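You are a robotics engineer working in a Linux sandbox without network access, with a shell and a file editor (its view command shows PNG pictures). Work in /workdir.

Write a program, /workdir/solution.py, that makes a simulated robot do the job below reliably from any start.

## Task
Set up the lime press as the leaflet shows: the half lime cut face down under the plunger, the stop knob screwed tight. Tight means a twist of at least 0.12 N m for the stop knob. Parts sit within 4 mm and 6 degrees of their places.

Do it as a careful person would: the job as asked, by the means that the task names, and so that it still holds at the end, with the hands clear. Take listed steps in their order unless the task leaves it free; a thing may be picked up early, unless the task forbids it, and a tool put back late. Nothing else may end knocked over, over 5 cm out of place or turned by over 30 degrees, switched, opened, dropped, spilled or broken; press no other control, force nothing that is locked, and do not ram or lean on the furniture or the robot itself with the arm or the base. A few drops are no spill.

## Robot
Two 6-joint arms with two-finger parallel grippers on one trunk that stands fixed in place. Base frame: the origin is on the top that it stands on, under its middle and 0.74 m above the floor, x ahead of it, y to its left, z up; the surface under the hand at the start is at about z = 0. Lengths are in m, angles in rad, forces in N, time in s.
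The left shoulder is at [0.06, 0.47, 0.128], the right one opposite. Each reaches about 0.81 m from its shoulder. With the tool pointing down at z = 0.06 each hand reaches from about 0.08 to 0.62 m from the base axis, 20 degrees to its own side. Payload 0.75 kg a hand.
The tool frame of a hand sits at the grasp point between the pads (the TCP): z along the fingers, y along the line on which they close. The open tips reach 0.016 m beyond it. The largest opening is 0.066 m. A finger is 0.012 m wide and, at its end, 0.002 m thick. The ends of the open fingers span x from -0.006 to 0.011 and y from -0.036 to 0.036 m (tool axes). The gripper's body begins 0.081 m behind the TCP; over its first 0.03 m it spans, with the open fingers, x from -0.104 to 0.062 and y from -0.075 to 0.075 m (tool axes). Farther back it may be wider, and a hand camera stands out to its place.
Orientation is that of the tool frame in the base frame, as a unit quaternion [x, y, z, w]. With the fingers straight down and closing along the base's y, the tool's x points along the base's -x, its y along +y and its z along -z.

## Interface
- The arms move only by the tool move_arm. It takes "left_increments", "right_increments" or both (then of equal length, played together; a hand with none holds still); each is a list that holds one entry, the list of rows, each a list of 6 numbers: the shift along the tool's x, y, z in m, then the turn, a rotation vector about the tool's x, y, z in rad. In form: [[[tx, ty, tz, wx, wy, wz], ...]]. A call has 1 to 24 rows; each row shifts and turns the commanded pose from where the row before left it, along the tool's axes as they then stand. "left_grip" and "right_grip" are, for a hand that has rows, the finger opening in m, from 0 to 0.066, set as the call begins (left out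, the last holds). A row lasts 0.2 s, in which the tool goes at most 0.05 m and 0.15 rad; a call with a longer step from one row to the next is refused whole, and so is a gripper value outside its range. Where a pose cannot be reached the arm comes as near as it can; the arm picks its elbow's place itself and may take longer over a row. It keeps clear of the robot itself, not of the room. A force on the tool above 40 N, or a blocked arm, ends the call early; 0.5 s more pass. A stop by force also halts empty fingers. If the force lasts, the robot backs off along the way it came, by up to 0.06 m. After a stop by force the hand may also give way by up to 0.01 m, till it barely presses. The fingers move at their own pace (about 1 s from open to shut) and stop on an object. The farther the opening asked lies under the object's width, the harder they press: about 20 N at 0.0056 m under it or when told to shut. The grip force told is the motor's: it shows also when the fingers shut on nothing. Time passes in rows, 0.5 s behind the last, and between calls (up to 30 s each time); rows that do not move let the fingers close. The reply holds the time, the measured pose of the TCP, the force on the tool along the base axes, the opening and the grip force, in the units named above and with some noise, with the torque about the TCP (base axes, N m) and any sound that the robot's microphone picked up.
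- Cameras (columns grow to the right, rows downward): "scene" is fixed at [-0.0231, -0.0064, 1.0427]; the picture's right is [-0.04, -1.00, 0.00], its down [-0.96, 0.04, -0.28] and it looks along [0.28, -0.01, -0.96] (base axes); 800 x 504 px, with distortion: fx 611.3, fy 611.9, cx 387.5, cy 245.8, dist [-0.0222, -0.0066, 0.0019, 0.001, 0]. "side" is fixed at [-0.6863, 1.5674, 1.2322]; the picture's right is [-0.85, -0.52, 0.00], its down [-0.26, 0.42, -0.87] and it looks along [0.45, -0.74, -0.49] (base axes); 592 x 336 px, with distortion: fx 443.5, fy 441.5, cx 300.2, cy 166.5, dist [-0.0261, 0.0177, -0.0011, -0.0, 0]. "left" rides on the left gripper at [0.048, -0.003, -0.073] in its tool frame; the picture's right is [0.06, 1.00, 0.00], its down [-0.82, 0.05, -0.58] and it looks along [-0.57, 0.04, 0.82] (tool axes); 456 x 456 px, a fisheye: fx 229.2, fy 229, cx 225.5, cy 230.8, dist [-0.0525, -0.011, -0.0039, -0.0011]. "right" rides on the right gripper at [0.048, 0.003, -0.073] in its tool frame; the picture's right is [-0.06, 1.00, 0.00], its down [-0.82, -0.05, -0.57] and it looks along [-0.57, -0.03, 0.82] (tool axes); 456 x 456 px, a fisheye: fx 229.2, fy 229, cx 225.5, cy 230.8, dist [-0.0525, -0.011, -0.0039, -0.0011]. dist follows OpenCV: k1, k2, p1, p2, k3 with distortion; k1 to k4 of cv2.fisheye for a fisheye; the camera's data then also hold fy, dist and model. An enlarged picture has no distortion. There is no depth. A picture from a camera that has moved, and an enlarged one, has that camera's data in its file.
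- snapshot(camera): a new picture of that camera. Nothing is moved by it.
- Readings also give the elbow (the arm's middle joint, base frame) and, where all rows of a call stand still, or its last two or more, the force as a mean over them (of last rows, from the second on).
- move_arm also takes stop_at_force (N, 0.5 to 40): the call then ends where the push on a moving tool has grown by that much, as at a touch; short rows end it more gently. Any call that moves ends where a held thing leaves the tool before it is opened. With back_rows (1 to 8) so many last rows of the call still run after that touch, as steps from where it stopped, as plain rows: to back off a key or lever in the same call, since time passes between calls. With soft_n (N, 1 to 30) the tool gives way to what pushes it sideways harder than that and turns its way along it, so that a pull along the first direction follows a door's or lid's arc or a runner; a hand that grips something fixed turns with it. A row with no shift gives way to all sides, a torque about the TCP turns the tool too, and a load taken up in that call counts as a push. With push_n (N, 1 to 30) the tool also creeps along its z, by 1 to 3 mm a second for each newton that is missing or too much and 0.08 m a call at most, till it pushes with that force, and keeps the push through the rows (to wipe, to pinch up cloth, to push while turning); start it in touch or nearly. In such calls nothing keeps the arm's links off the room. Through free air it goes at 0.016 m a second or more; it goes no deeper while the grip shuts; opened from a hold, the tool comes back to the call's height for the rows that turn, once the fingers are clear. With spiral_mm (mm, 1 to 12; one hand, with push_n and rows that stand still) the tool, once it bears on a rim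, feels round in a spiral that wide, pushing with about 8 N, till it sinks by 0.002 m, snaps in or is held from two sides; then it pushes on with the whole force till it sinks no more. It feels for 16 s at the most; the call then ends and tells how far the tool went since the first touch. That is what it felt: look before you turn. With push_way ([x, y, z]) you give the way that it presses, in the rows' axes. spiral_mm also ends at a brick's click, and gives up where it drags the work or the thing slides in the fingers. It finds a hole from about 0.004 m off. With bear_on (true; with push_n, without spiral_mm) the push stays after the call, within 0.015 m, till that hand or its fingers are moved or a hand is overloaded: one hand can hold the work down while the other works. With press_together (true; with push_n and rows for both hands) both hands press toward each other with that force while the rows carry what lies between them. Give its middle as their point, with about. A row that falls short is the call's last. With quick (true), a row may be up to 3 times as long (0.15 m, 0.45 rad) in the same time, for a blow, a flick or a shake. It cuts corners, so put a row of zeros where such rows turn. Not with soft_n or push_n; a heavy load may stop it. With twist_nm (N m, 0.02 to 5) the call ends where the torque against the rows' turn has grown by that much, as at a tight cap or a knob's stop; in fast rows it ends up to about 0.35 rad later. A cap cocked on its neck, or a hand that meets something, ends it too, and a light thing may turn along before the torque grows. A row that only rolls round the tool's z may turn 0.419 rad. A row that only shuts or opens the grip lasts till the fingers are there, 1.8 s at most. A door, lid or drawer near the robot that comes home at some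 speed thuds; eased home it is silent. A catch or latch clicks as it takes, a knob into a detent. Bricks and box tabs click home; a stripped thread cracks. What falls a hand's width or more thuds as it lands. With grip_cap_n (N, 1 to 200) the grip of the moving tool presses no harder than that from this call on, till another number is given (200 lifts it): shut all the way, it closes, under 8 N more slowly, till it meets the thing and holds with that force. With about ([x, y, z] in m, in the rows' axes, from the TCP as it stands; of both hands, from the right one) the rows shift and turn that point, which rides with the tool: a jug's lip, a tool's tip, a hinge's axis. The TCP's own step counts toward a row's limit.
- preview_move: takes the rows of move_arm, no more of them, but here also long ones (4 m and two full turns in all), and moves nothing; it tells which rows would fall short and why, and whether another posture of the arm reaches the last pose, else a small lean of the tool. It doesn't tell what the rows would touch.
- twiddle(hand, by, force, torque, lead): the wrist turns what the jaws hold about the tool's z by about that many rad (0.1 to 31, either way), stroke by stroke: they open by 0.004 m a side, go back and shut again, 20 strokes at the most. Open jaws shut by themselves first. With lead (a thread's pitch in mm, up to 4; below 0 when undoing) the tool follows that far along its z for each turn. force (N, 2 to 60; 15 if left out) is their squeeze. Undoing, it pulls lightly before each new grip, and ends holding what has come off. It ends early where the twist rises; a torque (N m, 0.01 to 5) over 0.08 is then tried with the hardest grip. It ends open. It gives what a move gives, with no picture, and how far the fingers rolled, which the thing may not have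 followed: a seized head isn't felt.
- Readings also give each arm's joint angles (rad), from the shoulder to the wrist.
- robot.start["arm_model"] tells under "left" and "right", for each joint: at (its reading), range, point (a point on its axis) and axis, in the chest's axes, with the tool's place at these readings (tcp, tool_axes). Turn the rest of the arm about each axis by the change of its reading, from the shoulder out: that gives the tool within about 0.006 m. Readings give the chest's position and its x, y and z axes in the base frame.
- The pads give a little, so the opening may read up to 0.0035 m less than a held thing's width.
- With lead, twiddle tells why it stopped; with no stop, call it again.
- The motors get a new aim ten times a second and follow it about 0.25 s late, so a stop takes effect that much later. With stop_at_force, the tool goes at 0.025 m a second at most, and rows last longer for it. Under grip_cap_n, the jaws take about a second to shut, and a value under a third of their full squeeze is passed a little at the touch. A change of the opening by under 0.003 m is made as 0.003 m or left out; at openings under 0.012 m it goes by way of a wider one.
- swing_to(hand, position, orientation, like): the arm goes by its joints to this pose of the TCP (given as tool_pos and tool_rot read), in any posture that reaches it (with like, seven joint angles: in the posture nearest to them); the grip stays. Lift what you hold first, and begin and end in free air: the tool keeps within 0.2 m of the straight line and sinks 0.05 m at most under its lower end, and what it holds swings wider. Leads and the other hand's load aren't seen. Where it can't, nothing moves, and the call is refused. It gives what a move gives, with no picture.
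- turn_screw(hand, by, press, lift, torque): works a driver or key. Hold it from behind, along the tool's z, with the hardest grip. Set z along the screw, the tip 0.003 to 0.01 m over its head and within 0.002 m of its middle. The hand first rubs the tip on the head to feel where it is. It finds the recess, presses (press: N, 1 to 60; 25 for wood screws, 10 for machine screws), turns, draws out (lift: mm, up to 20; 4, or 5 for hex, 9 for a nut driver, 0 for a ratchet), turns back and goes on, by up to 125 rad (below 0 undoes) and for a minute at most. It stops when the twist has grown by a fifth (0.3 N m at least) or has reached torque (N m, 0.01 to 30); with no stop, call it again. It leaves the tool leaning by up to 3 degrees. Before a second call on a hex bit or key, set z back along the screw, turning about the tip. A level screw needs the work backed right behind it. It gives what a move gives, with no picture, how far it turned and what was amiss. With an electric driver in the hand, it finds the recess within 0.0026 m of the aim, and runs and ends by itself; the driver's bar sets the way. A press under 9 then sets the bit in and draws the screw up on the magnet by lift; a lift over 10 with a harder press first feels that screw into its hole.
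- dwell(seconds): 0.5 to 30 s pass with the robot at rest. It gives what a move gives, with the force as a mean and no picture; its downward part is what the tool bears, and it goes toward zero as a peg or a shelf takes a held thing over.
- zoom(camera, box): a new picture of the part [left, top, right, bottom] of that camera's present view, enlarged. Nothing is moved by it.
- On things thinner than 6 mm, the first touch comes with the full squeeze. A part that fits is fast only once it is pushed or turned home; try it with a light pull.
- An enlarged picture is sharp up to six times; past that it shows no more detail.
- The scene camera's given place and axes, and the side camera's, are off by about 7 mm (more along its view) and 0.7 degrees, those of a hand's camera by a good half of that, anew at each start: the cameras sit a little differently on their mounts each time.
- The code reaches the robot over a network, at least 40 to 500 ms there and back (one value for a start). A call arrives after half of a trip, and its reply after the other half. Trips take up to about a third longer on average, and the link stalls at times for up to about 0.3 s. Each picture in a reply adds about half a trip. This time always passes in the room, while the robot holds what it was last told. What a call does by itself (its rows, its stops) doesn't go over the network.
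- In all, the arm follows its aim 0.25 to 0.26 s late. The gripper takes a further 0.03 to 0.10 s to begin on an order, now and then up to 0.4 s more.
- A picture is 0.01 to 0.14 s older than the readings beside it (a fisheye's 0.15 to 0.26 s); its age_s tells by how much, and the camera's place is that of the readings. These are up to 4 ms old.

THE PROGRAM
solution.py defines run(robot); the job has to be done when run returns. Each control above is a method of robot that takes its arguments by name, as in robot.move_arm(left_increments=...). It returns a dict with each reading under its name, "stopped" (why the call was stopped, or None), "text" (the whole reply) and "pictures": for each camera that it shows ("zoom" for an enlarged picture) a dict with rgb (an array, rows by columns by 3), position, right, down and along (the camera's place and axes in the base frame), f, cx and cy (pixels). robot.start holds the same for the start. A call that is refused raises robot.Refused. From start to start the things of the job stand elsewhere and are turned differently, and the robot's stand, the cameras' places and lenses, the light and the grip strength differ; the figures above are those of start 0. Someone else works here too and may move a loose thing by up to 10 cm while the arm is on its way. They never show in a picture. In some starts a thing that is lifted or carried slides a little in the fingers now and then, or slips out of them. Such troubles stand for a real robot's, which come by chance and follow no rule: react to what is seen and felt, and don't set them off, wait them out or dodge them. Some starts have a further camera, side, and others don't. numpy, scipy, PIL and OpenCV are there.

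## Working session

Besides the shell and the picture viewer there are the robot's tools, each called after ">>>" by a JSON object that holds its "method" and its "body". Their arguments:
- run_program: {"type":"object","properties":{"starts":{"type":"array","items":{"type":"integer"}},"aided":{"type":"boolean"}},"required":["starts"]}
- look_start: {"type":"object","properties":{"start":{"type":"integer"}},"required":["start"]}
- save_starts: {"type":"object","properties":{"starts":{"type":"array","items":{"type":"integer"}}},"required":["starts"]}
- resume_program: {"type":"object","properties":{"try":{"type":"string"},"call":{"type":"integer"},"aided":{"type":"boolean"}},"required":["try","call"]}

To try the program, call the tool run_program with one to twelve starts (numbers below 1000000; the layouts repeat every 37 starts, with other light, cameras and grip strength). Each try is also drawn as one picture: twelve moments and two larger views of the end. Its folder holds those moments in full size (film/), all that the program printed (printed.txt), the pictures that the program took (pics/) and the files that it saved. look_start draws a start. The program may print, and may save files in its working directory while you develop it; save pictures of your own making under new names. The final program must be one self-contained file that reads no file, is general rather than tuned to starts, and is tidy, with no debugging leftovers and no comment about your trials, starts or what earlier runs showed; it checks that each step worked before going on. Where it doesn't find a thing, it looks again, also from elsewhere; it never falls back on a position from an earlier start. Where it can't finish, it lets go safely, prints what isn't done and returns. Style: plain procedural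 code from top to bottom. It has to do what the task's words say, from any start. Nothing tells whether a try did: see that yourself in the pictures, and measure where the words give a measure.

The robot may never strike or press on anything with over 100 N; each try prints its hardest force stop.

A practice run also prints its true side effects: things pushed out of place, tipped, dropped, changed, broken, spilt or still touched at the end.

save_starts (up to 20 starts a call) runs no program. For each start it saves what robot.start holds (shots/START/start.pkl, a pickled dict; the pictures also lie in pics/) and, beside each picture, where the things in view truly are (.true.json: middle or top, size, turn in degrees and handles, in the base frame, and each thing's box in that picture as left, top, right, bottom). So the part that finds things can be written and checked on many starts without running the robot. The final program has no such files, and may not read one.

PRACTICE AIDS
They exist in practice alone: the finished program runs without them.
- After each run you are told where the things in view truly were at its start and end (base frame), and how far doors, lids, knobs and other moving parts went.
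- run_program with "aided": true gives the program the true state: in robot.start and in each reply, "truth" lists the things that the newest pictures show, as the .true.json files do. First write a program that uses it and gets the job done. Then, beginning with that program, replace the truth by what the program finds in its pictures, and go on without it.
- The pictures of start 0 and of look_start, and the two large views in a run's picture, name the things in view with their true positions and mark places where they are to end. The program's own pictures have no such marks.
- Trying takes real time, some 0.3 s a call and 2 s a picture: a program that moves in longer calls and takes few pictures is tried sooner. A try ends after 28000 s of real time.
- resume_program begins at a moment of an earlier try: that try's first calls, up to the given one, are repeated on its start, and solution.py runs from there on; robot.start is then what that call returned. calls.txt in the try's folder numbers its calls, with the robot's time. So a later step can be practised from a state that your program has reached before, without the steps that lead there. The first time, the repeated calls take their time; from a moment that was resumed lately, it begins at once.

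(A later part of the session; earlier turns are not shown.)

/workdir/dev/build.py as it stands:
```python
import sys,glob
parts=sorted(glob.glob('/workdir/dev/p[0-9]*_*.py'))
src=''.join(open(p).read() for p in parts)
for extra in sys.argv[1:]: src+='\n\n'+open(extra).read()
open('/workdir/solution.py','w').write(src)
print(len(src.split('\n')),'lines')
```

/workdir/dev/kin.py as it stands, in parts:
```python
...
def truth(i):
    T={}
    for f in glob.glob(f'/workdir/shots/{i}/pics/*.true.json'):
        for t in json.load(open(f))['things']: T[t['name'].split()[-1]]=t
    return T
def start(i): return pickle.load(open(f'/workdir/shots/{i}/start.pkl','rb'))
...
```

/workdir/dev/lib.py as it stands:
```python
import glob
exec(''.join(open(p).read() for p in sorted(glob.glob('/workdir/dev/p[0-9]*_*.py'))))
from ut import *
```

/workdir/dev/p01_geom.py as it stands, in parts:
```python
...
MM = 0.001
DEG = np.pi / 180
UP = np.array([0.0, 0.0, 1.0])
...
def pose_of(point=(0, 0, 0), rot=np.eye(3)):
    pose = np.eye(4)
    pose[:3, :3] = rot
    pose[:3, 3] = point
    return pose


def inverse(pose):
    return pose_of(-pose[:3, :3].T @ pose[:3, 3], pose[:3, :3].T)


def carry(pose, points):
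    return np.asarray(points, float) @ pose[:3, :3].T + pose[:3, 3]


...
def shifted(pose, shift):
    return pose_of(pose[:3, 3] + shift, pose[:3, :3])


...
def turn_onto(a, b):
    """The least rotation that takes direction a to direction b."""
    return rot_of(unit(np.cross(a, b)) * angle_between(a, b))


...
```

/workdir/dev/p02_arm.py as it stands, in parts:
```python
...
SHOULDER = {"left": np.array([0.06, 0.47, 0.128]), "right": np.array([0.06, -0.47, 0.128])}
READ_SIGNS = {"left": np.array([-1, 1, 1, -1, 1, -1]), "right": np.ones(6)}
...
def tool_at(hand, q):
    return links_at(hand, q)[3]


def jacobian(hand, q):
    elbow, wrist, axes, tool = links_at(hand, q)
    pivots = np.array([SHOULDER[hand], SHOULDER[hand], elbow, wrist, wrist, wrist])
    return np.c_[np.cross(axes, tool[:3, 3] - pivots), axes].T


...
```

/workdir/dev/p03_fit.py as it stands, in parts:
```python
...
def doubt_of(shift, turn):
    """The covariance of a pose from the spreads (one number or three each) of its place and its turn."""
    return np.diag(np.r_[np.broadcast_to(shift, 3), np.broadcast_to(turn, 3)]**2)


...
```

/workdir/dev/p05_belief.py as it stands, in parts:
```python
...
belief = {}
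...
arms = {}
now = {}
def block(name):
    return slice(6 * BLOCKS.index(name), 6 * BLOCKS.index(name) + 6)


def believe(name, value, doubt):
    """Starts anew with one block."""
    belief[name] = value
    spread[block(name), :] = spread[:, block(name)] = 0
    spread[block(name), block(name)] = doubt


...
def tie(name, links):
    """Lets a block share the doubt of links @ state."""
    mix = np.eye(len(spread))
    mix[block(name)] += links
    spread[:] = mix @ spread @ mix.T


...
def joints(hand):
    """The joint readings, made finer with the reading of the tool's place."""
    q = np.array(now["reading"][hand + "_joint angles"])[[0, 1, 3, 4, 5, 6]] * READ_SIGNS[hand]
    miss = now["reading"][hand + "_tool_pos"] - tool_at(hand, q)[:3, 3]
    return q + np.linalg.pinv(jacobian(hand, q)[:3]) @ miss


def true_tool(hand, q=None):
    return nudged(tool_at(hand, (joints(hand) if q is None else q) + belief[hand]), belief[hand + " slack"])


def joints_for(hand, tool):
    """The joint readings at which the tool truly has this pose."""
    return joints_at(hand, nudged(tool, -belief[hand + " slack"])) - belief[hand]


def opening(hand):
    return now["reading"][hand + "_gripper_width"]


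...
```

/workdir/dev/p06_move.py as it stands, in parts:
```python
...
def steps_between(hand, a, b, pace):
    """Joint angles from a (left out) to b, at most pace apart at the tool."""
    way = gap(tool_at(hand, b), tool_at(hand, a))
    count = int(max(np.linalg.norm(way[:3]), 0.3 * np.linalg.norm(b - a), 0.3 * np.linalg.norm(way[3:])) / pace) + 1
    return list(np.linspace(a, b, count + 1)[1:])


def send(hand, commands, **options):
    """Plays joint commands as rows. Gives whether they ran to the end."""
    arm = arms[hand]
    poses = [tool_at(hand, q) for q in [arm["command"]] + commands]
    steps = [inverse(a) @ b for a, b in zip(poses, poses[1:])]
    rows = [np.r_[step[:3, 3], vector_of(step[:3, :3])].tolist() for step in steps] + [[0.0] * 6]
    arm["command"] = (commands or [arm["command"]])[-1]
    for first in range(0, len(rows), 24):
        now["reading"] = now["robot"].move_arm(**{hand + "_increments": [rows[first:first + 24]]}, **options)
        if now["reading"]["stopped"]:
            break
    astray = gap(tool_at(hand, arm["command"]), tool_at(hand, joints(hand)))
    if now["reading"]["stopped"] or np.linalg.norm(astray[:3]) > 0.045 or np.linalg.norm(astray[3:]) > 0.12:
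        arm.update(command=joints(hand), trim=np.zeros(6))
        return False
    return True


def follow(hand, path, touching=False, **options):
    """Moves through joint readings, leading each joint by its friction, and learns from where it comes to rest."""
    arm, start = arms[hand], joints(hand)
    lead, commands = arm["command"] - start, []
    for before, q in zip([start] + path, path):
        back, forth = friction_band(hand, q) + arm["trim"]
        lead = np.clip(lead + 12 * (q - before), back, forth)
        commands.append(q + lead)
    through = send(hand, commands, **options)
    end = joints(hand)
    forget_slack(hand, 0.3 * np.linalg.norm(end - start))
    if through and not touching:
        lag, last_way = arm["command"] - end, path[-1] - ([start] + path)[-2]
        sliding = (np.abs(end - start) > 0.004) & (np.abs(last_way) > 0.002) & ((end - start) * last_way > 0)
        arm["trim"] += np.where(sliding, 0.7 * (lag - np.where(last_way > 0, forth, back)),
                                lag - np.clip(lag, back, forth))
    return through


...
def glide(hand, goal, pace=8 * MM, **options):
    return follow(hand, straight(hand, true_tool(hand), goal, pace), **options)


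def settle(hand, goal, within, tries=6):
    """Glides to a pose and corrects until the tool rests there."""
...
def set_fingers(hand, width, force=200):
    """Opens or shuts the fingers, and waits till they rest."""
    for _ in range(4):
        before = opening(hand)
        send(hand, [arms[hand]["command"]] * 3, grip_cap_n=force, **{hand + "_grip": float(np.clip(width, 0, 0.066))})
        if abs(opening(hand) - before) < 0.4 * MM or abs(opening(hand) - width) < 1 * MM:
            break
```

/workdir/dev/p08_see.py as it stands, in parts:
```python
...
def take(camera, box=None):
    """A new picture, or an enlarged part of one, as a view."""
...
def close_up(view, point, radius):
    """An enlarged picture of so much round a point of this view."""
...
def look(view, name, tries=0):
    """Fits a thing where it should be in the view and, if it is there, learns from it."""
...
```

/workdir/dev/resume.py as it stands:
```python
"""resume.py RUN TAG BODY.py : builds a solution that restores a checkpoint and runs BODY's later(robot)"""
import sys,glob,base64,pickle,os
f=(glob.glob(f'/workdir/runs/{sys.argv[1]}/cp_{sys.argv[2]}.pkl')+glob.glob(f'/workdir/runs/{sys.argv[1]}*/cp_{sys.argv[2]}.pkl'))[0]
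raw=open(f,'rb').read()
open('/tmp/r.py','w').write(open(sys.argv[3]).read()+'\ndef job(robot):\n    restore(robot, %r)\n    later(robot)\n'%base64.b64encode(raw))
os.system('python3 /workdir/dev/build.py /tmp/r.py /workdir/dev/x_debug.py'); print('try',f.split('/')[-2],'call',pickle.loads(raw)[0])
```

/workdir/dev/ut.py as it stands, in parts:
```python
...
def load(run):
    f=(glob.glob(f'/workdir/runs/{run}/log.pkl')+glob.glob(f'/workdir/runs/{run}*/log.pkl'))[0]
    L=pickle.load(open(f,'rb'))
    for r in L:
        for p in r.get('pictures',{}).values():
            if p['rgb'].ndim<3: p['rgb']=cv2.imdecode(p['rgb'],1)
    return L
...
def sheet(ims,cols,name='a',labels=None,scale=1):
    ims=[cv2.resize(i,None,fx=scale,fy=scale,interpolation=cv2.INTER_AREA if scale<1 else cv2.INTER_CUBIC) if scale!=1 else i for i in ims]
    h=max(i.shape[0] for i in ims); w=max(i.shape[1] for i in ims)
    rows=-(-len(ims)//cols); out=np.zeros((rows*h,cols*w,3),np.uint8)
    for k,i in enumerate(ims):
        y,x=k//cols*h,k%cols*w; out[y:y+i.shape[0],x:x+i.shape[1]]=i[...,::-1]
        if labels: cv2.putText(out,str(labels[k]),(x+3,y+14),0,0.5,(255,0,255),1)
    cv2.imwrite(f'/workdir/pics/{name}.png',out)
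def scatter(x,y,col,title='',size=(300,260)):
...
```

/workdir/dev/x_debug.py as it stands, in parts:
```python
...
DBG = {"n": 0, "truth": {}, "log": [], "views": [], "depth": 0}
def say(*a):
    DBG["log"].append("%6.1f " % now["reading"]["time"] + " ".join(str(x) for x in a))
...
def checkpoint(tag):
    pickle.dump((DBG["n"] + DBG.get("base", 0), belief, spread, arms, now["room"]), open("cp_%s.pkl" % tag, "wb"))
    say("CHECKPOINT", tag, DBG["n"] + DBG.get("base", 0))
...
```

```bash
cd /workdir/dev; cat > k1.py <<'E'
from lib import *
M=[]
for r in ('020_start1','020_start3','020_start2','020_start22'):
    M+= [dict(m,run=r) for m in pickle.load(open(f'/workdir/runs/{r}/moves.pkl','rb'))]
M=[m for m in M if m['hand']=='right' and m['ok'] and m['q1'][2]>0.65 and m['aim'] is not None and not (m['run']=='020_start1' and m['n']>157)]
print(len(M))
lag=np.array([m['commands'][-1]-m['q1'] for m in M])*1e3
tau=np.array([jacobian('right',m['q1']).T@m['W'] for m in M])
got=np.array([m['q1']-m['q0'] for m in M])*1e3
want=np.array([m['aim'][0][-1]-m['q0'] for m in M])*1e3
last=np.array([m['aim'][0][-1]-([m['q0']]+list(m['aim'][0]))[-2] for m in M])
small=np.abs(want).max(1)<40
ims=[scatter(lag[:,j],tau[:,j],last[:,j]>0,'q%d tau vs lag'%j) for j in range(6)]
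ims+=[scatter(want[small,j],got[small,j],last[small,j]>0,'q%d got vs want'%j) for j in range(6)]
sheet(ims,6,'a')
E
python3 k1.py
```

```text
110
```

View /workdir/pics/a.png

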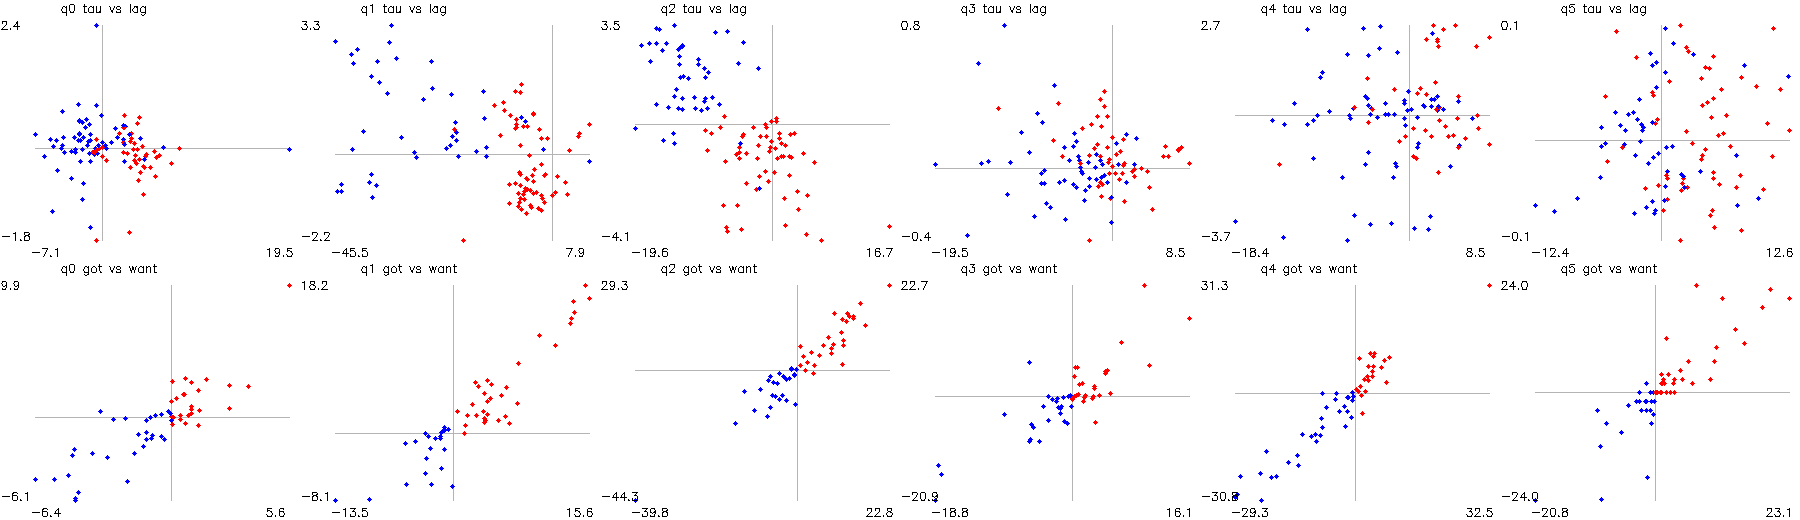

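```bash
cd /workdir/dev; cat plan0.py; ls ../shots | wc -l; python3 -c "
import pickle
s=pickle.load(open('/workdir/shots/0/start.pkl','rb'))
for j in s['arm_model']['right']['joints'] if 'joints' in s['arm_model']['right'] else s['arm_model']['right'].items(): print(j)
"
```

```text
from ut import *
import time,sys
for f in sorted(glob.glob('/workdir/dev/p[0-9]*_*.py')): exec(open(f).read())
from kin import truth
def setup(i):
    T=truth(i); belief.clear(); now.update(room=[])
    for h in SHOULDER: belief[h]=np.zeros(6); belief[h+' slack']=np.zeros(6); arms[h]={'held':None}
    for n in BODIES:
        t=T[n]; belief[n]=pose_of(np.array(t['centre'])-[0,0,t['size'][2]/2],rot_z(np.radians(t['yaw'])))
        if t['tilt']>1: belief[n][2,3]=0.01
    l=T.get('leaflet') or {'centre':list(belief['board'][:2,3]+[0.23,0.3])}; now['room']=[(pose_of(l['centre'][:2]+[0]),(0,97,210,0,265)),(pose_of((0.3,belief['board'][1,3]-0.36-0.1,0)),(0,1000,100,0,1000))]
GH={'glass':42,'collar':9,'strainer':10,'lime':4.5,'bar':44,'knob':11}
W={'glass':52,'collar':58,'strainer':58,'lime':45,'bar':40,'knob':28}
SEAT={'glass':16.5,'collar':69.5,'strainer':84.3,'lime':100,'bar':122.5}
RISE={'glass':20,'collar':20,'strainer':20,'lime':20,'bar':70}
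def grip(name,az,tilt):
    rot=pointing(az,tilt); return pose_of(GH[name]*MM*UP-rot@[0.007*np.sin(tilt),0,0.015],rot)
if __name__=='__main__':
  for i in range(37):
    setup(i); out=''
    for n in ('glass','lime','bar'):
        skin=hand_skin(min(66,W[n]+10)*MM); things=solids(list(GH))
        for h in ('right','left'):
            best=(1e9,)
            for tilt in range(0,56,5):
                for az in range(0,360,6):
                    t=belief['base']@pose_of(SEAT[n]*MM*UP)@grip(n,az*DEG,tilt*DEG)
                    c=awkwardness(h,[t,shifted(t,RISE[n]*MM*UP)],skin,things)
                    if c<best[0]: best=(c,tilt,az)
            out+=' | %s %s %5.1f t%2d a%3d'%(n[0],h[0],min(best[0],999),best[1],best[2])
    print(i,out,flush=True)
37
('at', [0.66113, -0.07854, 0.0, 1.55107, 0.00297, 1.68337, 0.65764])
('range', [[-3.05433, 3.05433], [-1.81514, 1.22173], [0.0, 0.0], [0.03491, 3.10669], [-3.05433, 3.05433], [-1.8326, 2.19911], [-3.05433, 3.05433]])
('point', [[0.06, -0.47, -0.048], [0.06, -0.47, 0.0], [0.06, -0.47, 0.0], [0.0883, -0.448, 0.3038], [0.2454, -0.3258, 0.3234], [0.3239, -0.2647, 0.3332], [0.3226, -0.2654, 0.2285]])
('axis', [[0.0, 0.0, 1.0], [-0.614, 0.7893, 0.0], [0.0, 0.0, 0.0], [-0.614, 0.7893, 0.0], [0.7855, 0.611, 0.0982], [-0.6142, 0.7892, 0.003], [-0.013, -0.0063, -0.9999]])
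('slides', [False, False, False, False, False, False, False])
('tcp', [0.3214, -0.266, 0.1335])
('tool_axes', [[-0.9999, -0.0029, 0.0122], [-0.003, 1.0, -0.0063], [-0.0122, -0.0063, -0.9999]])
```

```bash
cd /workdir/runs; cat 019_start4/printed.txt | cut -c1-400 | tail -30; tail -25 019_start4/debug.txt | cut -c1-220; ls /workdir/dev
```

```text
~~~~^^^^^^^
  File "solution.py", line 1285, in later
    roll(hand,-2.3)
    ~~~~^^^^^^^^^^^
  File "solution.py", line 1277, in roll
    return follow(hand,list(np.linspace(q,p,int(abs(to-q[5])/0.14)+2)[1:]),touching=True,**o)
  File "solution.py", line 584, in follow
    through = send(hand, commands, **options)
  File "solution.py", line 566, in send
    now["reading"] = now["robot"].move_arm(**{hand + "_increments": [rows[first:first + 24]]}, **options)
                     ~~~~~~~~~~~~~~~~~~~~~^^^^^^^^^^^^^^^^^^^^^^^^^^^^^^^^^^^^^^^^^^^^^^^^^^^^^^^^^^^^^^^
  File "solution.py", line 1317, in go
    r = getattr(self.robot, call)(**kw)
           ~~~~~~~~~~~~^^
Refused: row 1 steps farther than a row can; nothing moved

 496.6 c61 settle right True miss [ 0.3  0.4 -0.6] [-0.2  0.1 -0. ] at [265.5 -24.7 202.6] F [-5.0, -8.4, -3.6] 
 500.3 c63 set_fingers right  0.0 -> 27.0 F 8.7 
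 500.3 REP shut knob [0.276, -0.026, 0.19] 174.0 0 base [0.218, -0.054] 26.0 tool [269.8 -27.6 202.1] q5 -2.29 lag 0.007 w 27.0 T 0.01 
 508.5 REP turned knob [0.276, -0.026, 0.189] -90.0 0 base [0.218, -0.054] 26.0 tool [274.5 -28.6 201.4] q5 2.29 lag 0.020 w 27.0 T 0.05 
 510.3 c68 set_fingers right  38.0 -> 37.6 F 0.1 
 519.3 c71 glide right True miss [-0.7 -0.5  0.8] [-0.  -0.  -0.1] at [266.5 -23.8 200.2] F [6.2, 11.9, 3.6] 
 520.3 c72 glide right True miss [-0.4  0.6  0.7] [ 0.3 -0.2  0.4] at [266.1 -24.9 200.3] F [5.5, 9.1, 2.0] 
 521.4 c73 glide right True miss [-0.3 -0.2  0. ] [-0.1 -0.   0.2] at [266.1 -24.1 201. ] F [5.8, 11.1, 2.7] 
 521.4 c73 settle right True miss [-0.3 -0.2  0. ] [-0.1 -0.   0.2] at [266.1 -24.1 201. ] F [5.8, 11.1, 2.7] 
 525.0 c75 set_fingers right  0.0 -> 27.0 F 8.3 
 525.0 REP shut knob [0.276, -0.026, 0.189] -82.0 0 base [0.218, -0.054] 26.0 tool [270.  -27.5 201.1] q5 -2.29 lag 0.008 w 27.0 T -0.03 
 533.2 REP turned knob [0.279, -0.029, 0.189] 17.0 0 base [0.22, -0.056] 25.0 tool [276.7 -31.  202.7] q5 2.29 lag 0.022 w 27.0 T 0.03 
 535.0 c80 set_fingers right  38.0 -> 37.6 F 0.1 
 544.2 c83 glide right True miss [-2.9  2.4 -2.6] [-0.2  0.2  0.6] at [268.7 -26.7 203.6] F [-4.1, -9.0, -1.1] 
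 545.2 c84 glide right True miss [-4.5  1.5 -0.2] [0.2 0.3 0.5] at [270.3 -25.8 201.2] F [-2.1, -9.2, -1.4] 
 546.3 c85 glide right True miss [-4.   1.6 -0.2] [ 0.1  0.3 -0. ] at [269.8 -25.9 201.2] F [8.4, 8.8, 3.2] 
 547.3 c86 glide right True miss [-3.5  1.7 -0.2] [0.  0.2 0.1] at [269.3 -26.  201.2] F [8.2, 6.4, 3.6] 
 548.3 c87 glide right True miss [-2.3  2.2 -0.7] [ 0.2 -0.   0.8] at [268.1 -26.5 201.7] F [-2.1, -14.4, -4.7] 
 549.3 c88 glide right True miss [-1.9  1.7  1.4] [ 0.2 -0.   0.6] at [267.7 -26.  199.6] F [5.4, -1.2, 6.9] 
 549.3 c88 settle right False miss [-1.9  1.7  1.4] [ 0.2 -0.   0.6] at [267.7 -26.  199.6] F [5.4, -1.2, 6.9] 
 553.3 c90 set_fingers right  0.0 -> 27.0 F 9.0 
 553.3 REP shut knob [0.276, -0.024, 0.19] 66.0 2 base [0.219, -0.053] 25.0 tool [267.7 -26.  199.3] q5 -2.29 lag 0.002 w 27.0 T -0.03 
 563.1 REP turned knob [0.278, -0.026, 0.188] 163.0 1 base [0.219, -0.055] 25.0 tool [275.9 -28.4 196.3] q5 2.28 lag 0.022 w 26.2 T 0.04 
 564.9 c95 set_fingers right  38.0 -> 38.4 F 0.1 
 564.9 REFUSED move_arm row 1 steps farther than a row can; nothing moved
D.pkl
ba.py
build.py
col.py
col2.py
exphead.py
fing.pkl
fing.py
fing2.py
herr.pkl
herr.py
herr2.py
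k1.py
kin.py
lag.py
lag2.py
lag3.py
lib.py
off.py
p01_geom.py
p02_arm.py
p03_fit.py
p04_shapes.py
p05_belief.py
p06_move.py
p07_room.py
p08_see.py
p09_travel.py
p10_survey.py
p11_handle.py
p12_knob.py
plan0.py
resume.py
s1.py
scale.py
shapes0.py
show.py
t1.py
t2.py
t3.py
ut.py
vt.py
x_data.py
x_debug.py
x_run.py
y.py
```

```bash
cd /workdir/dev; cat kin.py | grep -n "def truth" -A12; cat > k1.py <<'E'
from lib import *
from kin import truth
rows=[]
for i in range(37):
    T=truth(i); b=T['base']; y=np.radians(b['yaw']); p=np.array(b['centre'][:2])+0.0652*np.array([np.cos(y),np.sin(y)])
    d={h:np.linalg.norm(p-SHOULDER[h][:2])*1e3 for h in SHOULDER}
    k=np.array(T['knob']['centre'][:2])
    rows.append((round(min(d.values())),i,round(d['right']),round(d['left']),round(b['yaw']),[round(v*1e3) for v in p],round(np.linalg.norm(k-SHOULDER['left'][:2])*1e3)))
for r in sorted(rows): print(r)
E
python3 k1.py; cat y.py
```

```text
3:def truth(i):
4-    T={}
5-    for f in glob.glob(f'/workdir/shots/{i}/pics/*.true.json'):
6-        for t in json.load(open(f))['things']: T[t['name'].split()[-1]]=t
7-    return T
8-def start(i): return pickle.load(open(f'/workdir/shots/{i}/start.pkl','rb'))
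9-def fk_model(m,q):
10-    R=np.eye(3); t=np.zeros(3)
11-    for j in range(7):
12-        a=np.array(m['axis'][j]); p=np.array(m['point'][j])
13-        Rj=Rot.from_rotvec(a*(q[j]-m['at'][j])).as_matrix()
14-        t=t+R@(p-Rj@p); R=R@Rj
15-    return R@np.array(m['tcp'])+t+[0,0,0.128], R@np.array(m['tool_axes']).T
(337, 30, 648, 337, 105, [198, 163], 671)
(350, 29, 639, 350, 117, [206, 152], 703)
(379, 26, 379, 628, -73, [234, -133], 895)
(391, 12, 571, 391, 134, [159, 92], 762)
(413, 9, 554, 413, 171, [173, 72], 798)
(415, 20, 574, 415, -7, [212, 84], 685)
(422, 1, 640, 422, 89, [301, 123], 781)
(425, 31, 584, 425, 49, [240, 85], 724)
(429, 36, 647, 429, 40, [315, 125], 744)
(437, 0, 562, 437, -179, [228, 67], 737)
(443, 10, 540, 443, -152, [203, 50], 712)
(452, 13, 452, 546, -117, [226, -50], 835)
(457, 14, 457, 576, -76, [272, -65], 740)
(463, 8, 551, 463, -47, [248, 47], 733)
(463, 33, 463, 493, -135, [147, -15], 752)
(464, 28, 582, 464, 81, [287, 65], 864)
(465, 24, 545, 465, 45, [245, 43], 806)
(466, 25, 500, 466, -103, [171, 17], 690)
(468, 7, 490, 468, -174, [152, 11], 802)
(469, 27, 510, 469, -55, [196, 22], 656)
(470, 21, 524, 470, 66, [223, 29], 795)
(481, 17, 481, 481, -95, [162, 0], 710)
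(483, 5, 523, 483, 107, [240, 21], 857)
(486, 16, 524, 486, 111, [245, 21], 845)
(486, 19, 530, 486, 166, [254, 24], 774)
(487, 11, 487, 490, -98, [193, -2], 764)
(489, 32, 570, 489, 31, [303, 46], 848)
(491, 4, 491, 536, 21, [267, -25], 840)
(497, 18, 506, 497, -90, [235, 5], 736)
(499, 6, 567, 499, -20, [311, 39], 737)
(501, 34, 551, 501, -86, [296, 28], 720)
(505, 23, 579, 505, -44, [330, 43], 700)
(506, 15, 566, 506, -6, [317, 34], 733)
(506, 35, 540, 506, -92, [289, 19], 735)
(527, 2, 618, 527, 38, [385, 55], 836)
(549, 22, 556, 549, -8, [351, 4], 806)
(569, 3, 573, 569, -33, [385, 2], 808)
def rep(tag,hand="right"):
    r=now["reading"]; take(hand); k=DBG["truth"]["knob"]; b=DBG["truth"]["base"]
    say("REP",tag,"knob",k["centre"],k["yaw"],k["tilt"],"base",b["centre"][:2],b["yaw"],"tool",true_tool(hand)[:3,3]/MM,"q5 %.2f lag %.3f w %.1f"%(joints(hand)[5],arms[hand]["command"][5]-joints(hand)[5],opening(hand)/MM),"T",r[hand+"_ft_torque"][2],(r["stopped"] or "")[:30])
def roll(hand,to,**o):
    q=joints(hand); p=q.copy(); p[5]=to
    return follow(hand,list(np.linspace(q,p,int(abs(to-q[5])/0.14)+2)[1:]),touching=True,**o)
def later(robot):
    hand="right"; goal=arms[hand]["goal"]
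    glide(hand, shifted(goal, 9.5*MM*UP), 1*MM, touching=True); rep("down")
    for a in (0.7,0.5,0.8,1.2,2.2):
        roll(hand,a); rep("roll")
    set_fingers(hand,0.038); rep("open")
    for k in range(12):
        roll(hand,-2.3)
        z=DBG["truth"]["knob"]["centre"][2]-0.014
        settle(hand,pose_of([*goal[:2,3],z+0.026],true_tool(hand)[:3,:3]),0.8*MM)
        set_fingers(hand,0,10); rep("shut")
        ok=roll(hand,2.3,twist_nm=0.15); rep("turned")
        if not ok: break
        set_fingers(hand,0.038)
    checkpoint("tight")
    for k in range(6):
        roll(hand,joints(hand)[5]+0.05); rep("more")
    set_fingers(hand,0.038); rep("open")
```

```bash
cd /workdir/dev; python3 - <<'E'
s=open('p06_move.py').read()
s=s.replace('''    arm = arms[hand]
    poses = [tool_at(hand, q) for q in [arm["command"]] + commands]
''','''    arm = arms[hand]
    poses = [tool_at(hand, arm["command"])]
    for a, b in zip([arm["command"]] + commands, commands):
        poses += [tool_at(hand, q) for q in steps_between(hand, a, b, 42 * MM)]
''')
s=s.replace('''        arm["trim"] += np.where(sliding, 0.7 * (lag - np.where(last_way > 0, forth, back)),
                                lag - np.clip(lag, back, forth))
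''','''        change = np.where(sliding, 0.7 * (lag - np.where(last_way > 0, forth, back)), lag - np.clip(lag, back, forth))
        arm["trim"] = np.clip(arm["trim"] + change, -0.02, 0.02)
''')
open('p06_move.py','w').write(s)
E
cat > y.py <<'E'
def rep(tag,hand="right"):
    r=now["reading"]; take(hand); k=DBG["truth"]["knob"]; b=DBG["truth"]["base"]
    say("REP",tag,"knob",k["centre"],k["yaw"],k["tilt"],"base",b["centre"][:2],b["yaw"],"tool",true_tool(hand)[:3,3]/MM,"q5 %.2f lag %.3f w %.1f"%(joints(hand)[5],arms[hand]["command"][5]-joints(hand)[5],opening(hand)/MM),"F",r[hand+"_force"],"T",r[hand+"_ft_torque"][2],(r["stopped"] or "")[:30])
def roll(hand,to,step=0.13,**o):
    c=arms[hand]["command"]; p=c.copy(); p[5]=to
    return send(hand,list(np.linspace(c,p,int(abs(to-c[5])/step)+2)[1:]),**o)
def see_knob(hand):
    view=take(hand); look(view,"base")
    believe("knob",pose_of(carry(belief["base"],[65.2*MM,0,belief["knob"][2,3]]),belief["base"][:3,:3]),doubt_of((1.5*MM,1.5*MM,2*MM),0.3*DEG))
    tie("knob", np.diag([1, 1, 1, 0, 0, 0]) @ np.eye(len(spread))[block("base")])
    look(close_up(view,carry(belief["knob"],14*MM*UP),0.035),"knob",12)
    p=carry(inverse(true_tool(hand)),carry(belief["knob"],20*MM*UP))/MM
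    say("KNOB in tool",p,"post in tool",carry(inverse(true_tool(hand))@belief["base"],[65.2*MM,0,belief["knob"][2,3]+0.02])/MM,"bottom",belief["knob"][2,3]/MM,"tool axis",true_tool(hand)[:3,2]/DEG, "q5 %.2f"%joints(hand)[5])
def later(robot):
    hand="right"; goal=arms[hand]["goal"]
    for h in (12,10,8,6,4,2):
        glide(hand, shifted(goal, h*MM*UP), 1*MM, touching=True); rep("down %d"%h)
    low=shifted(goal,2*MM*UP)
    for r in (1,2):
        follow(hand,[joints_for(hand,shifted(low,r*MM*np.array([np.cos(a),np.sin(a),0]))) for a in np.arange(1,21)*np.pi/10],touching=True); rep("wiggle")
    glide(hand, shifted(goal, 6*MM*UP), 1*MM, touching=True)
    set_fingers(hand,0.040); rep("open")
    arms[hand]["held"]=None; belief["knob"][2,3]=0.178
    settle(hand,shifted(goal,6*MM*UP),1*MM,3)
    for a in (2.6,1.3,0,-1.3,-2.6):
        roll(hand,a); see_knob(hand); rep("rolled")
    checkpoint("on")
E
python3 resume.py 017_start4 screw y.py
```

```text
1394 lines
try 017_start4 call 210
```

>>> {"method": "resume_program", "body": {"try": "017_start4", "call": 210, "aided": true}}

```text
start 4: the program ran to its end; ended at 434 s after 39 calls; force stops 0; side effects: none; picture: runs/021_start4/film.png
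truly, at the start (base frame, m): lime press base middle [0.206, -0.048, 0.092], turned 21.0 degrees; juice glass middle [0.371, -0.179, 0.035], turned 64.0 degrees; drip collar middle [0.193, -0.325, 0.021], turned -162.0 degrees; pip strainer middle [0.259, -0.522, 0.009], turned 178.0 degrees; half lime middle [0.341, -0.417, 0.023], turned -91.0 degrees; plunger bar middle [0.449, -0.4, 0.036], turned -106.0 degrees; stop knob middle [0.318, -0.329, 0.024], turned -112.0 degrees; press board middle [0.3, -0.339, 0.005], turned -87.0 degrees
truly, at the end (base frame, m): lime press base middle [0.206, -0.048, 0.092], turned 21.0 degrees; juice glass middle [0.207, -0.048, 0.048], turned 158.0 degrees; drip collar middle [0.207, -0.047, 0.082], turned 159.0 degrees; pip strainer middle [0.207, -0.046, 0.095], turned -107.0 degrees; half lime middle [0.206, -0.046, 0.112], turned 14.0 degrees; plunger bar middle [0.206, -0.048, 0.157], turned -159.0 degrees; stop knob middle [0.267, -0.025, 0.192], turned -78.0 degrees; lime press leaflet middle [0.556, 0.018, 0.133], turned -91.0 degrees; press board middle [0.3, -0.339, 0.005], turned -87.0 degrees
```

```bash
cd /workdir/runs; grep -E "REP|KNOB|TEXT|STOP|knob share" 021_start4/debug.txt | cut -c1-220
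```

```text
 391.9 REP down 12 knob [0.267, -0.025, 0.199] -78.0 0 base [0.206, -0.048] 21.0 tool [266.1 -24.1 212.9] q5 0.86 lag 0.009 w 26.6 F [5.2, 8.5, 1.8] T -0.04 
 393.5 REP down 10 knob [0.266, -0.025, 0.195] -78.0 1 base [0.206, -0.048] 21.0 tool [265.5 -24.1 208. ] q5 0.86 lag 0.014 w 26.6 F [2.6, 4.1, 3.2] T 0.0 
 395.1 REP down 8 knob [0.266, -0.025, 0.195] -78.0 1 base [0.206, -0.048] 21.0 tool [265.5 -24.1 207.8] q5 0.86 lag 0.014 w 26.6 F [0.1, -2.5, -0.1] T 0.02 
 396.7 REP down 6 knob [0.267, -0.024, 0.192] -78.0 0 base [0.206, -0.048] 21.0 tool [265.7 -24.  205.7] q5 0.86 lag 0.012 w 26.6 F [-1.7, -2.9, 1.2] T -0.01 
 398.3 REP down 4 knob [0.267, -0.024, 0.192] -79.0 0 base [0.206, -0.048] 21.0 tool [265.7 -24.1 205.6] q5 0.86 lag 0.012 w 26.6 F [-0.5, 1.6, 3.0] T 0.04 
 400.1 REP down 2 knob [0.267, -0.024, 0.192] -79.0 0 base [0.206, -0.048] 21.0 tool [265.7 -24.2 205.5] q5 0.87 lag 0.010 w 26.6 F [-0.5, 0.4, 6.0] T -0.02 
 405.1 REP wiggle knob [0.267, -0.024, 0.192] -79.0 0 base [0.206, -0.048] 21.0 tool [265.7 -24.2 205.5] q5 0.87 lag 0.005 w 26.6 F [0.6, 1.1, 4.4] T 0.05 
 410.0 REP wiggle knob [0.267, -0.024, 0.192] -78.0 0 base [0.206, -0.048] 21.0 tool [265.6 -24.2 205.4] q5 0.86 lag 0.008 w 26.6 F [-3.8, -6.2, -3.7] T -0.03 
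 413.9 REP open knob [0.267, -0.025, 0.192] -78.0 0 base [0.206, -0.048] 21.0 tool [265.9 -25.2 205.9] q5 0.87 lag 0.009 w 39.5 F [-2.9, -6.8, -3.8] T -0.01 
 417.6 #1 c22 fit right knob share 0.88 n 99 step [ 0.7 -1.2 -0.7] [ 0.   0.  -0.1] | vs truth [-1.6 -0.4 -0.7] tilt 0.1/0.0
 417.6 KNOB in tool [ 0.8 -2.5  9.2] post in tool [ 1.8 -2.8  9.2] bottom 177.72730700677076 tool axis [  0.1   0.7 -57.3] q5 2.59
 417.6 REP rolled knob [0.267, -0.025, 0.192] -78.0 0 base [0.206, -0.048] 21.0 tool [267.3 -25.2 206.9] q5 2.59 lag 0.012 w 39.5 F [1.0, 1.8, 0.8] T 0.01 
 421.5 #3 c26 fit right knob share 0.83 n 99 step [ 1.1 -0.2 -0.5] [-0. -0. -0.] | vs truth [-1.5  0.7 -0.8] tilt 0.1/0.0
 421.5 KNOB in tool [ 2.6 -0.2  9.8] post in tool [ 3.5 -0.1  9.8] bottom 177.5578395580314 tool axis [  0.1   1.  -57.3] q5 1.29
 421.5 REP rolled knob [0.267, -0.025, 0.192] -78.0 0 base [0.206, -0.048] 21.0 tool [267.6 -24.3 207.3] q5 1.29 lag 0.005 w 39.5 F [-1.5, -2.3, -0.4] T -0.03 
 425.2 #5 c30 fit right knob share 0.90 n 93 step [0.1 0.5 0. ] [ 0. -0.  0.] | vs truth [-2.7  1.5 -0.4] tilt 0.1/0.0
 425.2 KNOB in tool [-0.2  4.3  7.2] post in tool [0.2 4.3 7.2] bottom 177.65301306582026 tool axis [  0.3   0.5 -57.3] q5 -0.00
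 425.2 REP rolled knob [0.267, -0.025, 0.192] -78.0 0 base [0.206, -0.048] 21.0 tool [268.4 -25.4 204.9] q5 -0.00 lag 0.002 w 39.5 F [0.4, 0.4, 0.1] T -0.03 
 429.1 #7 c34 fit right knob share 0.88 n 109 step [-0.5 -0.2  0.2] [ 0.1 -0.1  0. ] | vs truth [-3.2  0.7 -0.2] tilt 0.1/0.0
 429.1 KNOB in tool [-4.7  1.2  6.7] post in tool [-4.5  0.8  6.7] bottom 177.82407810348656 tool axis [  0.2   0.4 -57.3] q5 -1.30
 429.1 REP rolled knob [0.267, -0.025, 0.192] -78.0 0 base [0.206, -0.048] 21.0 tool [268.4 -26.  204.6] q5 -1.30 lag 0.002 w 39.5 F [-2.1, -2.7, -2.0] T -0.02 
 432.9 #9 c38 fit right knob share 0.85 n 105 step [-0.1 -0.8 -0.1] [ 0.1 -0.  -0. ] | vs truth [-2.8  0.1 -0.3] tilt 0.1/0.0
 432.9 KNOB in tool [-2.6 -2.4  6.8] post in tool [-2.1 -2.9  6.8] bottom 177.82154961447867 tool axis [  0.1   0.5 -57.3] q5 -2.60
 432.9 REP rolled knob [0.267, -0.025, 0.192] -78.0 0 base [0.206, -0.048] 21.0 tool [267.7 -25.  204.6] q5 -2.60 lag 0.002 w 39.5 F [-0.3, -1.5, -0.4] T 0.0 
```

```bash
cd /workdir/dev; cat > k1.py <<'E'
from lib import *
import sys
np.set_printoptions(precision=1,suppress=True,linewidth=220)
M=pickle.load(open(f'/workdir/runs/{sys.argv[1]}/moves.pkl','rb'))
for m in M[int(sys.argv[2]):int(sys.argv[3])]:
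    c=m['commands'][-1]; raw=np.array(m['raw'])[[0,1,3,4,5,6]]*READ_SIGNS[m['hand']]
    print(m['n'],'pos',np.array(m['pos'])*1e3,'cmd',tool_at(m['hand'],c)[:3,3]*1e3,'raw',(raw*1e3).round().astype(int),'lag',(c-raw)*1e3,'W',m['W'][:3],m['W'][3:].round(2).tolist())
E
python3 k1.py 021_start4 0 30
```

```text
0 pos [266.5 -28.7 213.2] cmd [262.8 -31.  231. ] raw [1101  476  944   79 1723  862] lag [  4.5 -39.7   5.4   0.5  -6.8   9.1] W [5.2 8.5 1.8] [0.07, 0.05, -0.04]
2 pos [265.8 -28.7 208.4] cmd [262.5 -27.8 215.8] raw [1101  476  962   84 1709  862] lag [  6.4 -13.8  -3.5  -0.5  -0.5  14.1] W [2.6 4.1 3.2] [-0.15, 0.02, 0.0]
4 pos [265.8 -28.7 208.2] cmd [263.5 -27.6 217.9] raw [1101  476  962   84 1709  862] lag [  6.4 -15.2  -8.6  -4.4  -0.2  14. ] W [ 0.1 -2.5 -0.1] [0.04, 0.04, 0.02]
6 pos [266.  -28.6 206. ] cmd [263.2 -28.1 211.7] raw [1101  473  974   80 1695  864] lag [  6.4 -13.5   2.2  -0.4  -1.8  12. ] W [-1.7 -2.9  1.2] [0.21, -0.01, -0.01]
8 pos [266.  -28.6 205.9] cmd [264.8 -28.4 213.4] raw [1101  471  977   80 1693  864] lag [  3.1 -12.7  -4.5  -0.3   0.6  12. ] W [-0.5  1.6  3. ] [0.09, 0.02, 0.04]
10 pos [266.  -28.7 205.8] cmd [266.  -29.4 207.7] raw [1101  463  991   80 1679  866] lag [-0.2 -5.8  2.5 -0.3 -0.8  9.9] W [-0.5  0.4  6. ] [0.08, -0.12, -0.02]
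12 pos [266.  -28.7 205.8] cmd [266.6 -28.5 211.9] raw [1101  461  995   82 1676  866] lag [ -0.5  -1.8 -18.8  -2.   11.4   5.3] W [0.6 1.1 4.4] [0.04, 0.07, 0.05]
14 pos [265.9 -28.7 205.7] cmd [266.7 -28.  211.9] raw [1101  464  988   80 1681  864] lag [ -0.2  -2.9 -15.    0.3   7.6   7.6] W [-3.8 -6.2 -3.7] [0.28, -0.09, -0.03]
16 pos [266.  -28.7 205.8] cmd [266.6 -29.  215.9] raw [1101  469  981   80 1689  866] lag [ -0.7  -9.5 -18.8  -0.2  12.   10. ] W [-4.5 -7.  -6.7] [0.3, -0.03, 0.01]
17 pos [266.2 -29.7 206.2] cmd [266.6 -29.  215.9] raw [1101  471  976   79 1700  867] lag [ -0.7 -11.5 -13.8   0.8   1.    9. ] W [-2.9 -6.8 -3.8] [0.18, -0.03, -0.01]
19 pos [267.5 -29.5 207.3] cmd [266.6 -29.  215.9] raw [1098  471  970   80 1702 2588] lag [  2.3 -11.5  -7.8  -0.2  -1.   12. ] W [1.  1.8 0.8] [-0.07, 0.05, 0.01]
23 pos [268.  -28.8 207.7] cmd [266.6 -29.  215.9] raw [1098  475  965   82 1702 1295] lag [  2.3 -15.5  -2.8  -2.2  -1.    5. ] W [-1.5 -2.3 -0.4] [0.05, -0.06, -0.03]
27 pos [268.6 -29.8 205.2] cmd [266.6 -29.  215.9] raw [1098  475  972   75 1700   -2] lag [  2.3 -15.5  -9.8   4.8   1.    2. ] W [0.4 0.4 0.1] [0.04, 0.04, -0.03]
31 pos [268.5 -30.5 204.9] cmd [266.6 -29.  215.9] raw [ 1098   475   974    75  1700 -1302] lag [  2.3 -15.5 -11.8   4.8   1.    2. ] W [-2.1 -2.7 -2. ] [0.16, 0.01, -0.02]
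35 pos [267.9 -29.6 205. ] cmd [266.6 -29.  215.9] raw [ 1098   475   972    79  1698 -2602] lag [  2.3 -15.5  -9.8   0.8   3.    2. ] W [-0.3 -1.5 -0.4] [0.09, 0.01, 0.0]
```

```bash
cd /workdir/dev; python3 - <<'E'
s=open('y.py').read()
s=s[:s.index('def later')]
open('yk.py','w').write(s)
open('y.py','w').write(s+'''
def later(robot):
    hand="right"
    arms[hand]["mount"][0,3]+=0.8*MM
    for k in range(12):
        see_knob(hand)
        tool=true_tool(hand); rot=turn_onto(tool[:3,2],-UP)@tool[:3,:3]
        goal=pose_of(carry(belief["knob"],26*MM*UP),rot)
        settle(hand,goal,0.8*MM,3)
        set_fingers(hand,0,10); rep("shut")
        glide(hand,shifted(true_tool(hand),-7*MM*UP),2*MM,touching=True); rep("pressed")
        for a in (-1.3,0,1.3,2.6):
            ok=roll(hand,a,0.06,twist_nm=0.1); rep("turned")
            if not ok: break
        if not ok: break
        set_fingers(hand,0.040)
        roll(hand,-2.6)
    checkpoint("tight")
    glide(hand,shifted(true_tool(hand),-7*MM*UP),2*MM,touching=True); rep("pressed")
    for k in range(12):
        roll(hand,arms[hand]["command"][5]+0.025); rep("more")
    set_fingers(hand,0.038); rep("open")
''')
E
python3 resume.py 021_start4 on y.py
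```

```text
1402 lines
try 021_start4 call 249
```

>>> {"method": "resume_program", "body": {"try": "021_start4", "call": 249, "aided": true}}

```text
start 4: the program ran to its end; ended at 818 s after 208 calls; force stops 0; side effects: none; picture: runs/022_start4/film.png
truly, at the start (base frame, m): lime press base middle [0.206, -0.048, 0.092], turned 21.0 degrees; juice glass middle [0.371, -0.179, 0.035], turned 64.0 degrees; drip collar middle [0.193, -0.325, 0.021], turned -162.0 degrees; pip strainer middle [0.259, -0.522, 0.009], turned 178.0 degrees; half lime middle [0.341, -0.417, 0.023], turned -91.0 degrees; plunger bar middle [0.449, -0.4, 0.036], turned -106.0 degrees; stop knob middle [0.318, -0.329, 0.024], turned -112.0 degrees; press board middle [0.3, -0.339, 0.005], turned -87.0 degrees
truly, at the end (base frame, m): lime press base middle [0.227, -0.059, 0.092], turned 27.0 degrees; juice glass middle [0.227, -0.059, 0.048], turned 165.0 degrees; drip collar middle [0.227, -0.059, 0.082], turned 165.0 degrees; pip strainer middle [0.227, -0.058, 0.095], turned -101.0 degrees; half lime middle [0.227, -0.058, 0.112], turned 20.0 degrees; plunger bar middle [0.227, -0.059, 0.157], turned -153.0 degrees; stop knob middle [0.285, -0.029, 0.186], turned -58.0 degrees; lime press leaflet middle [0.556, 0.018, 0.133], turned -91.0 degrees; press board middle [0.3, -0.339, 0.005], turned -87.0 degrees
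```

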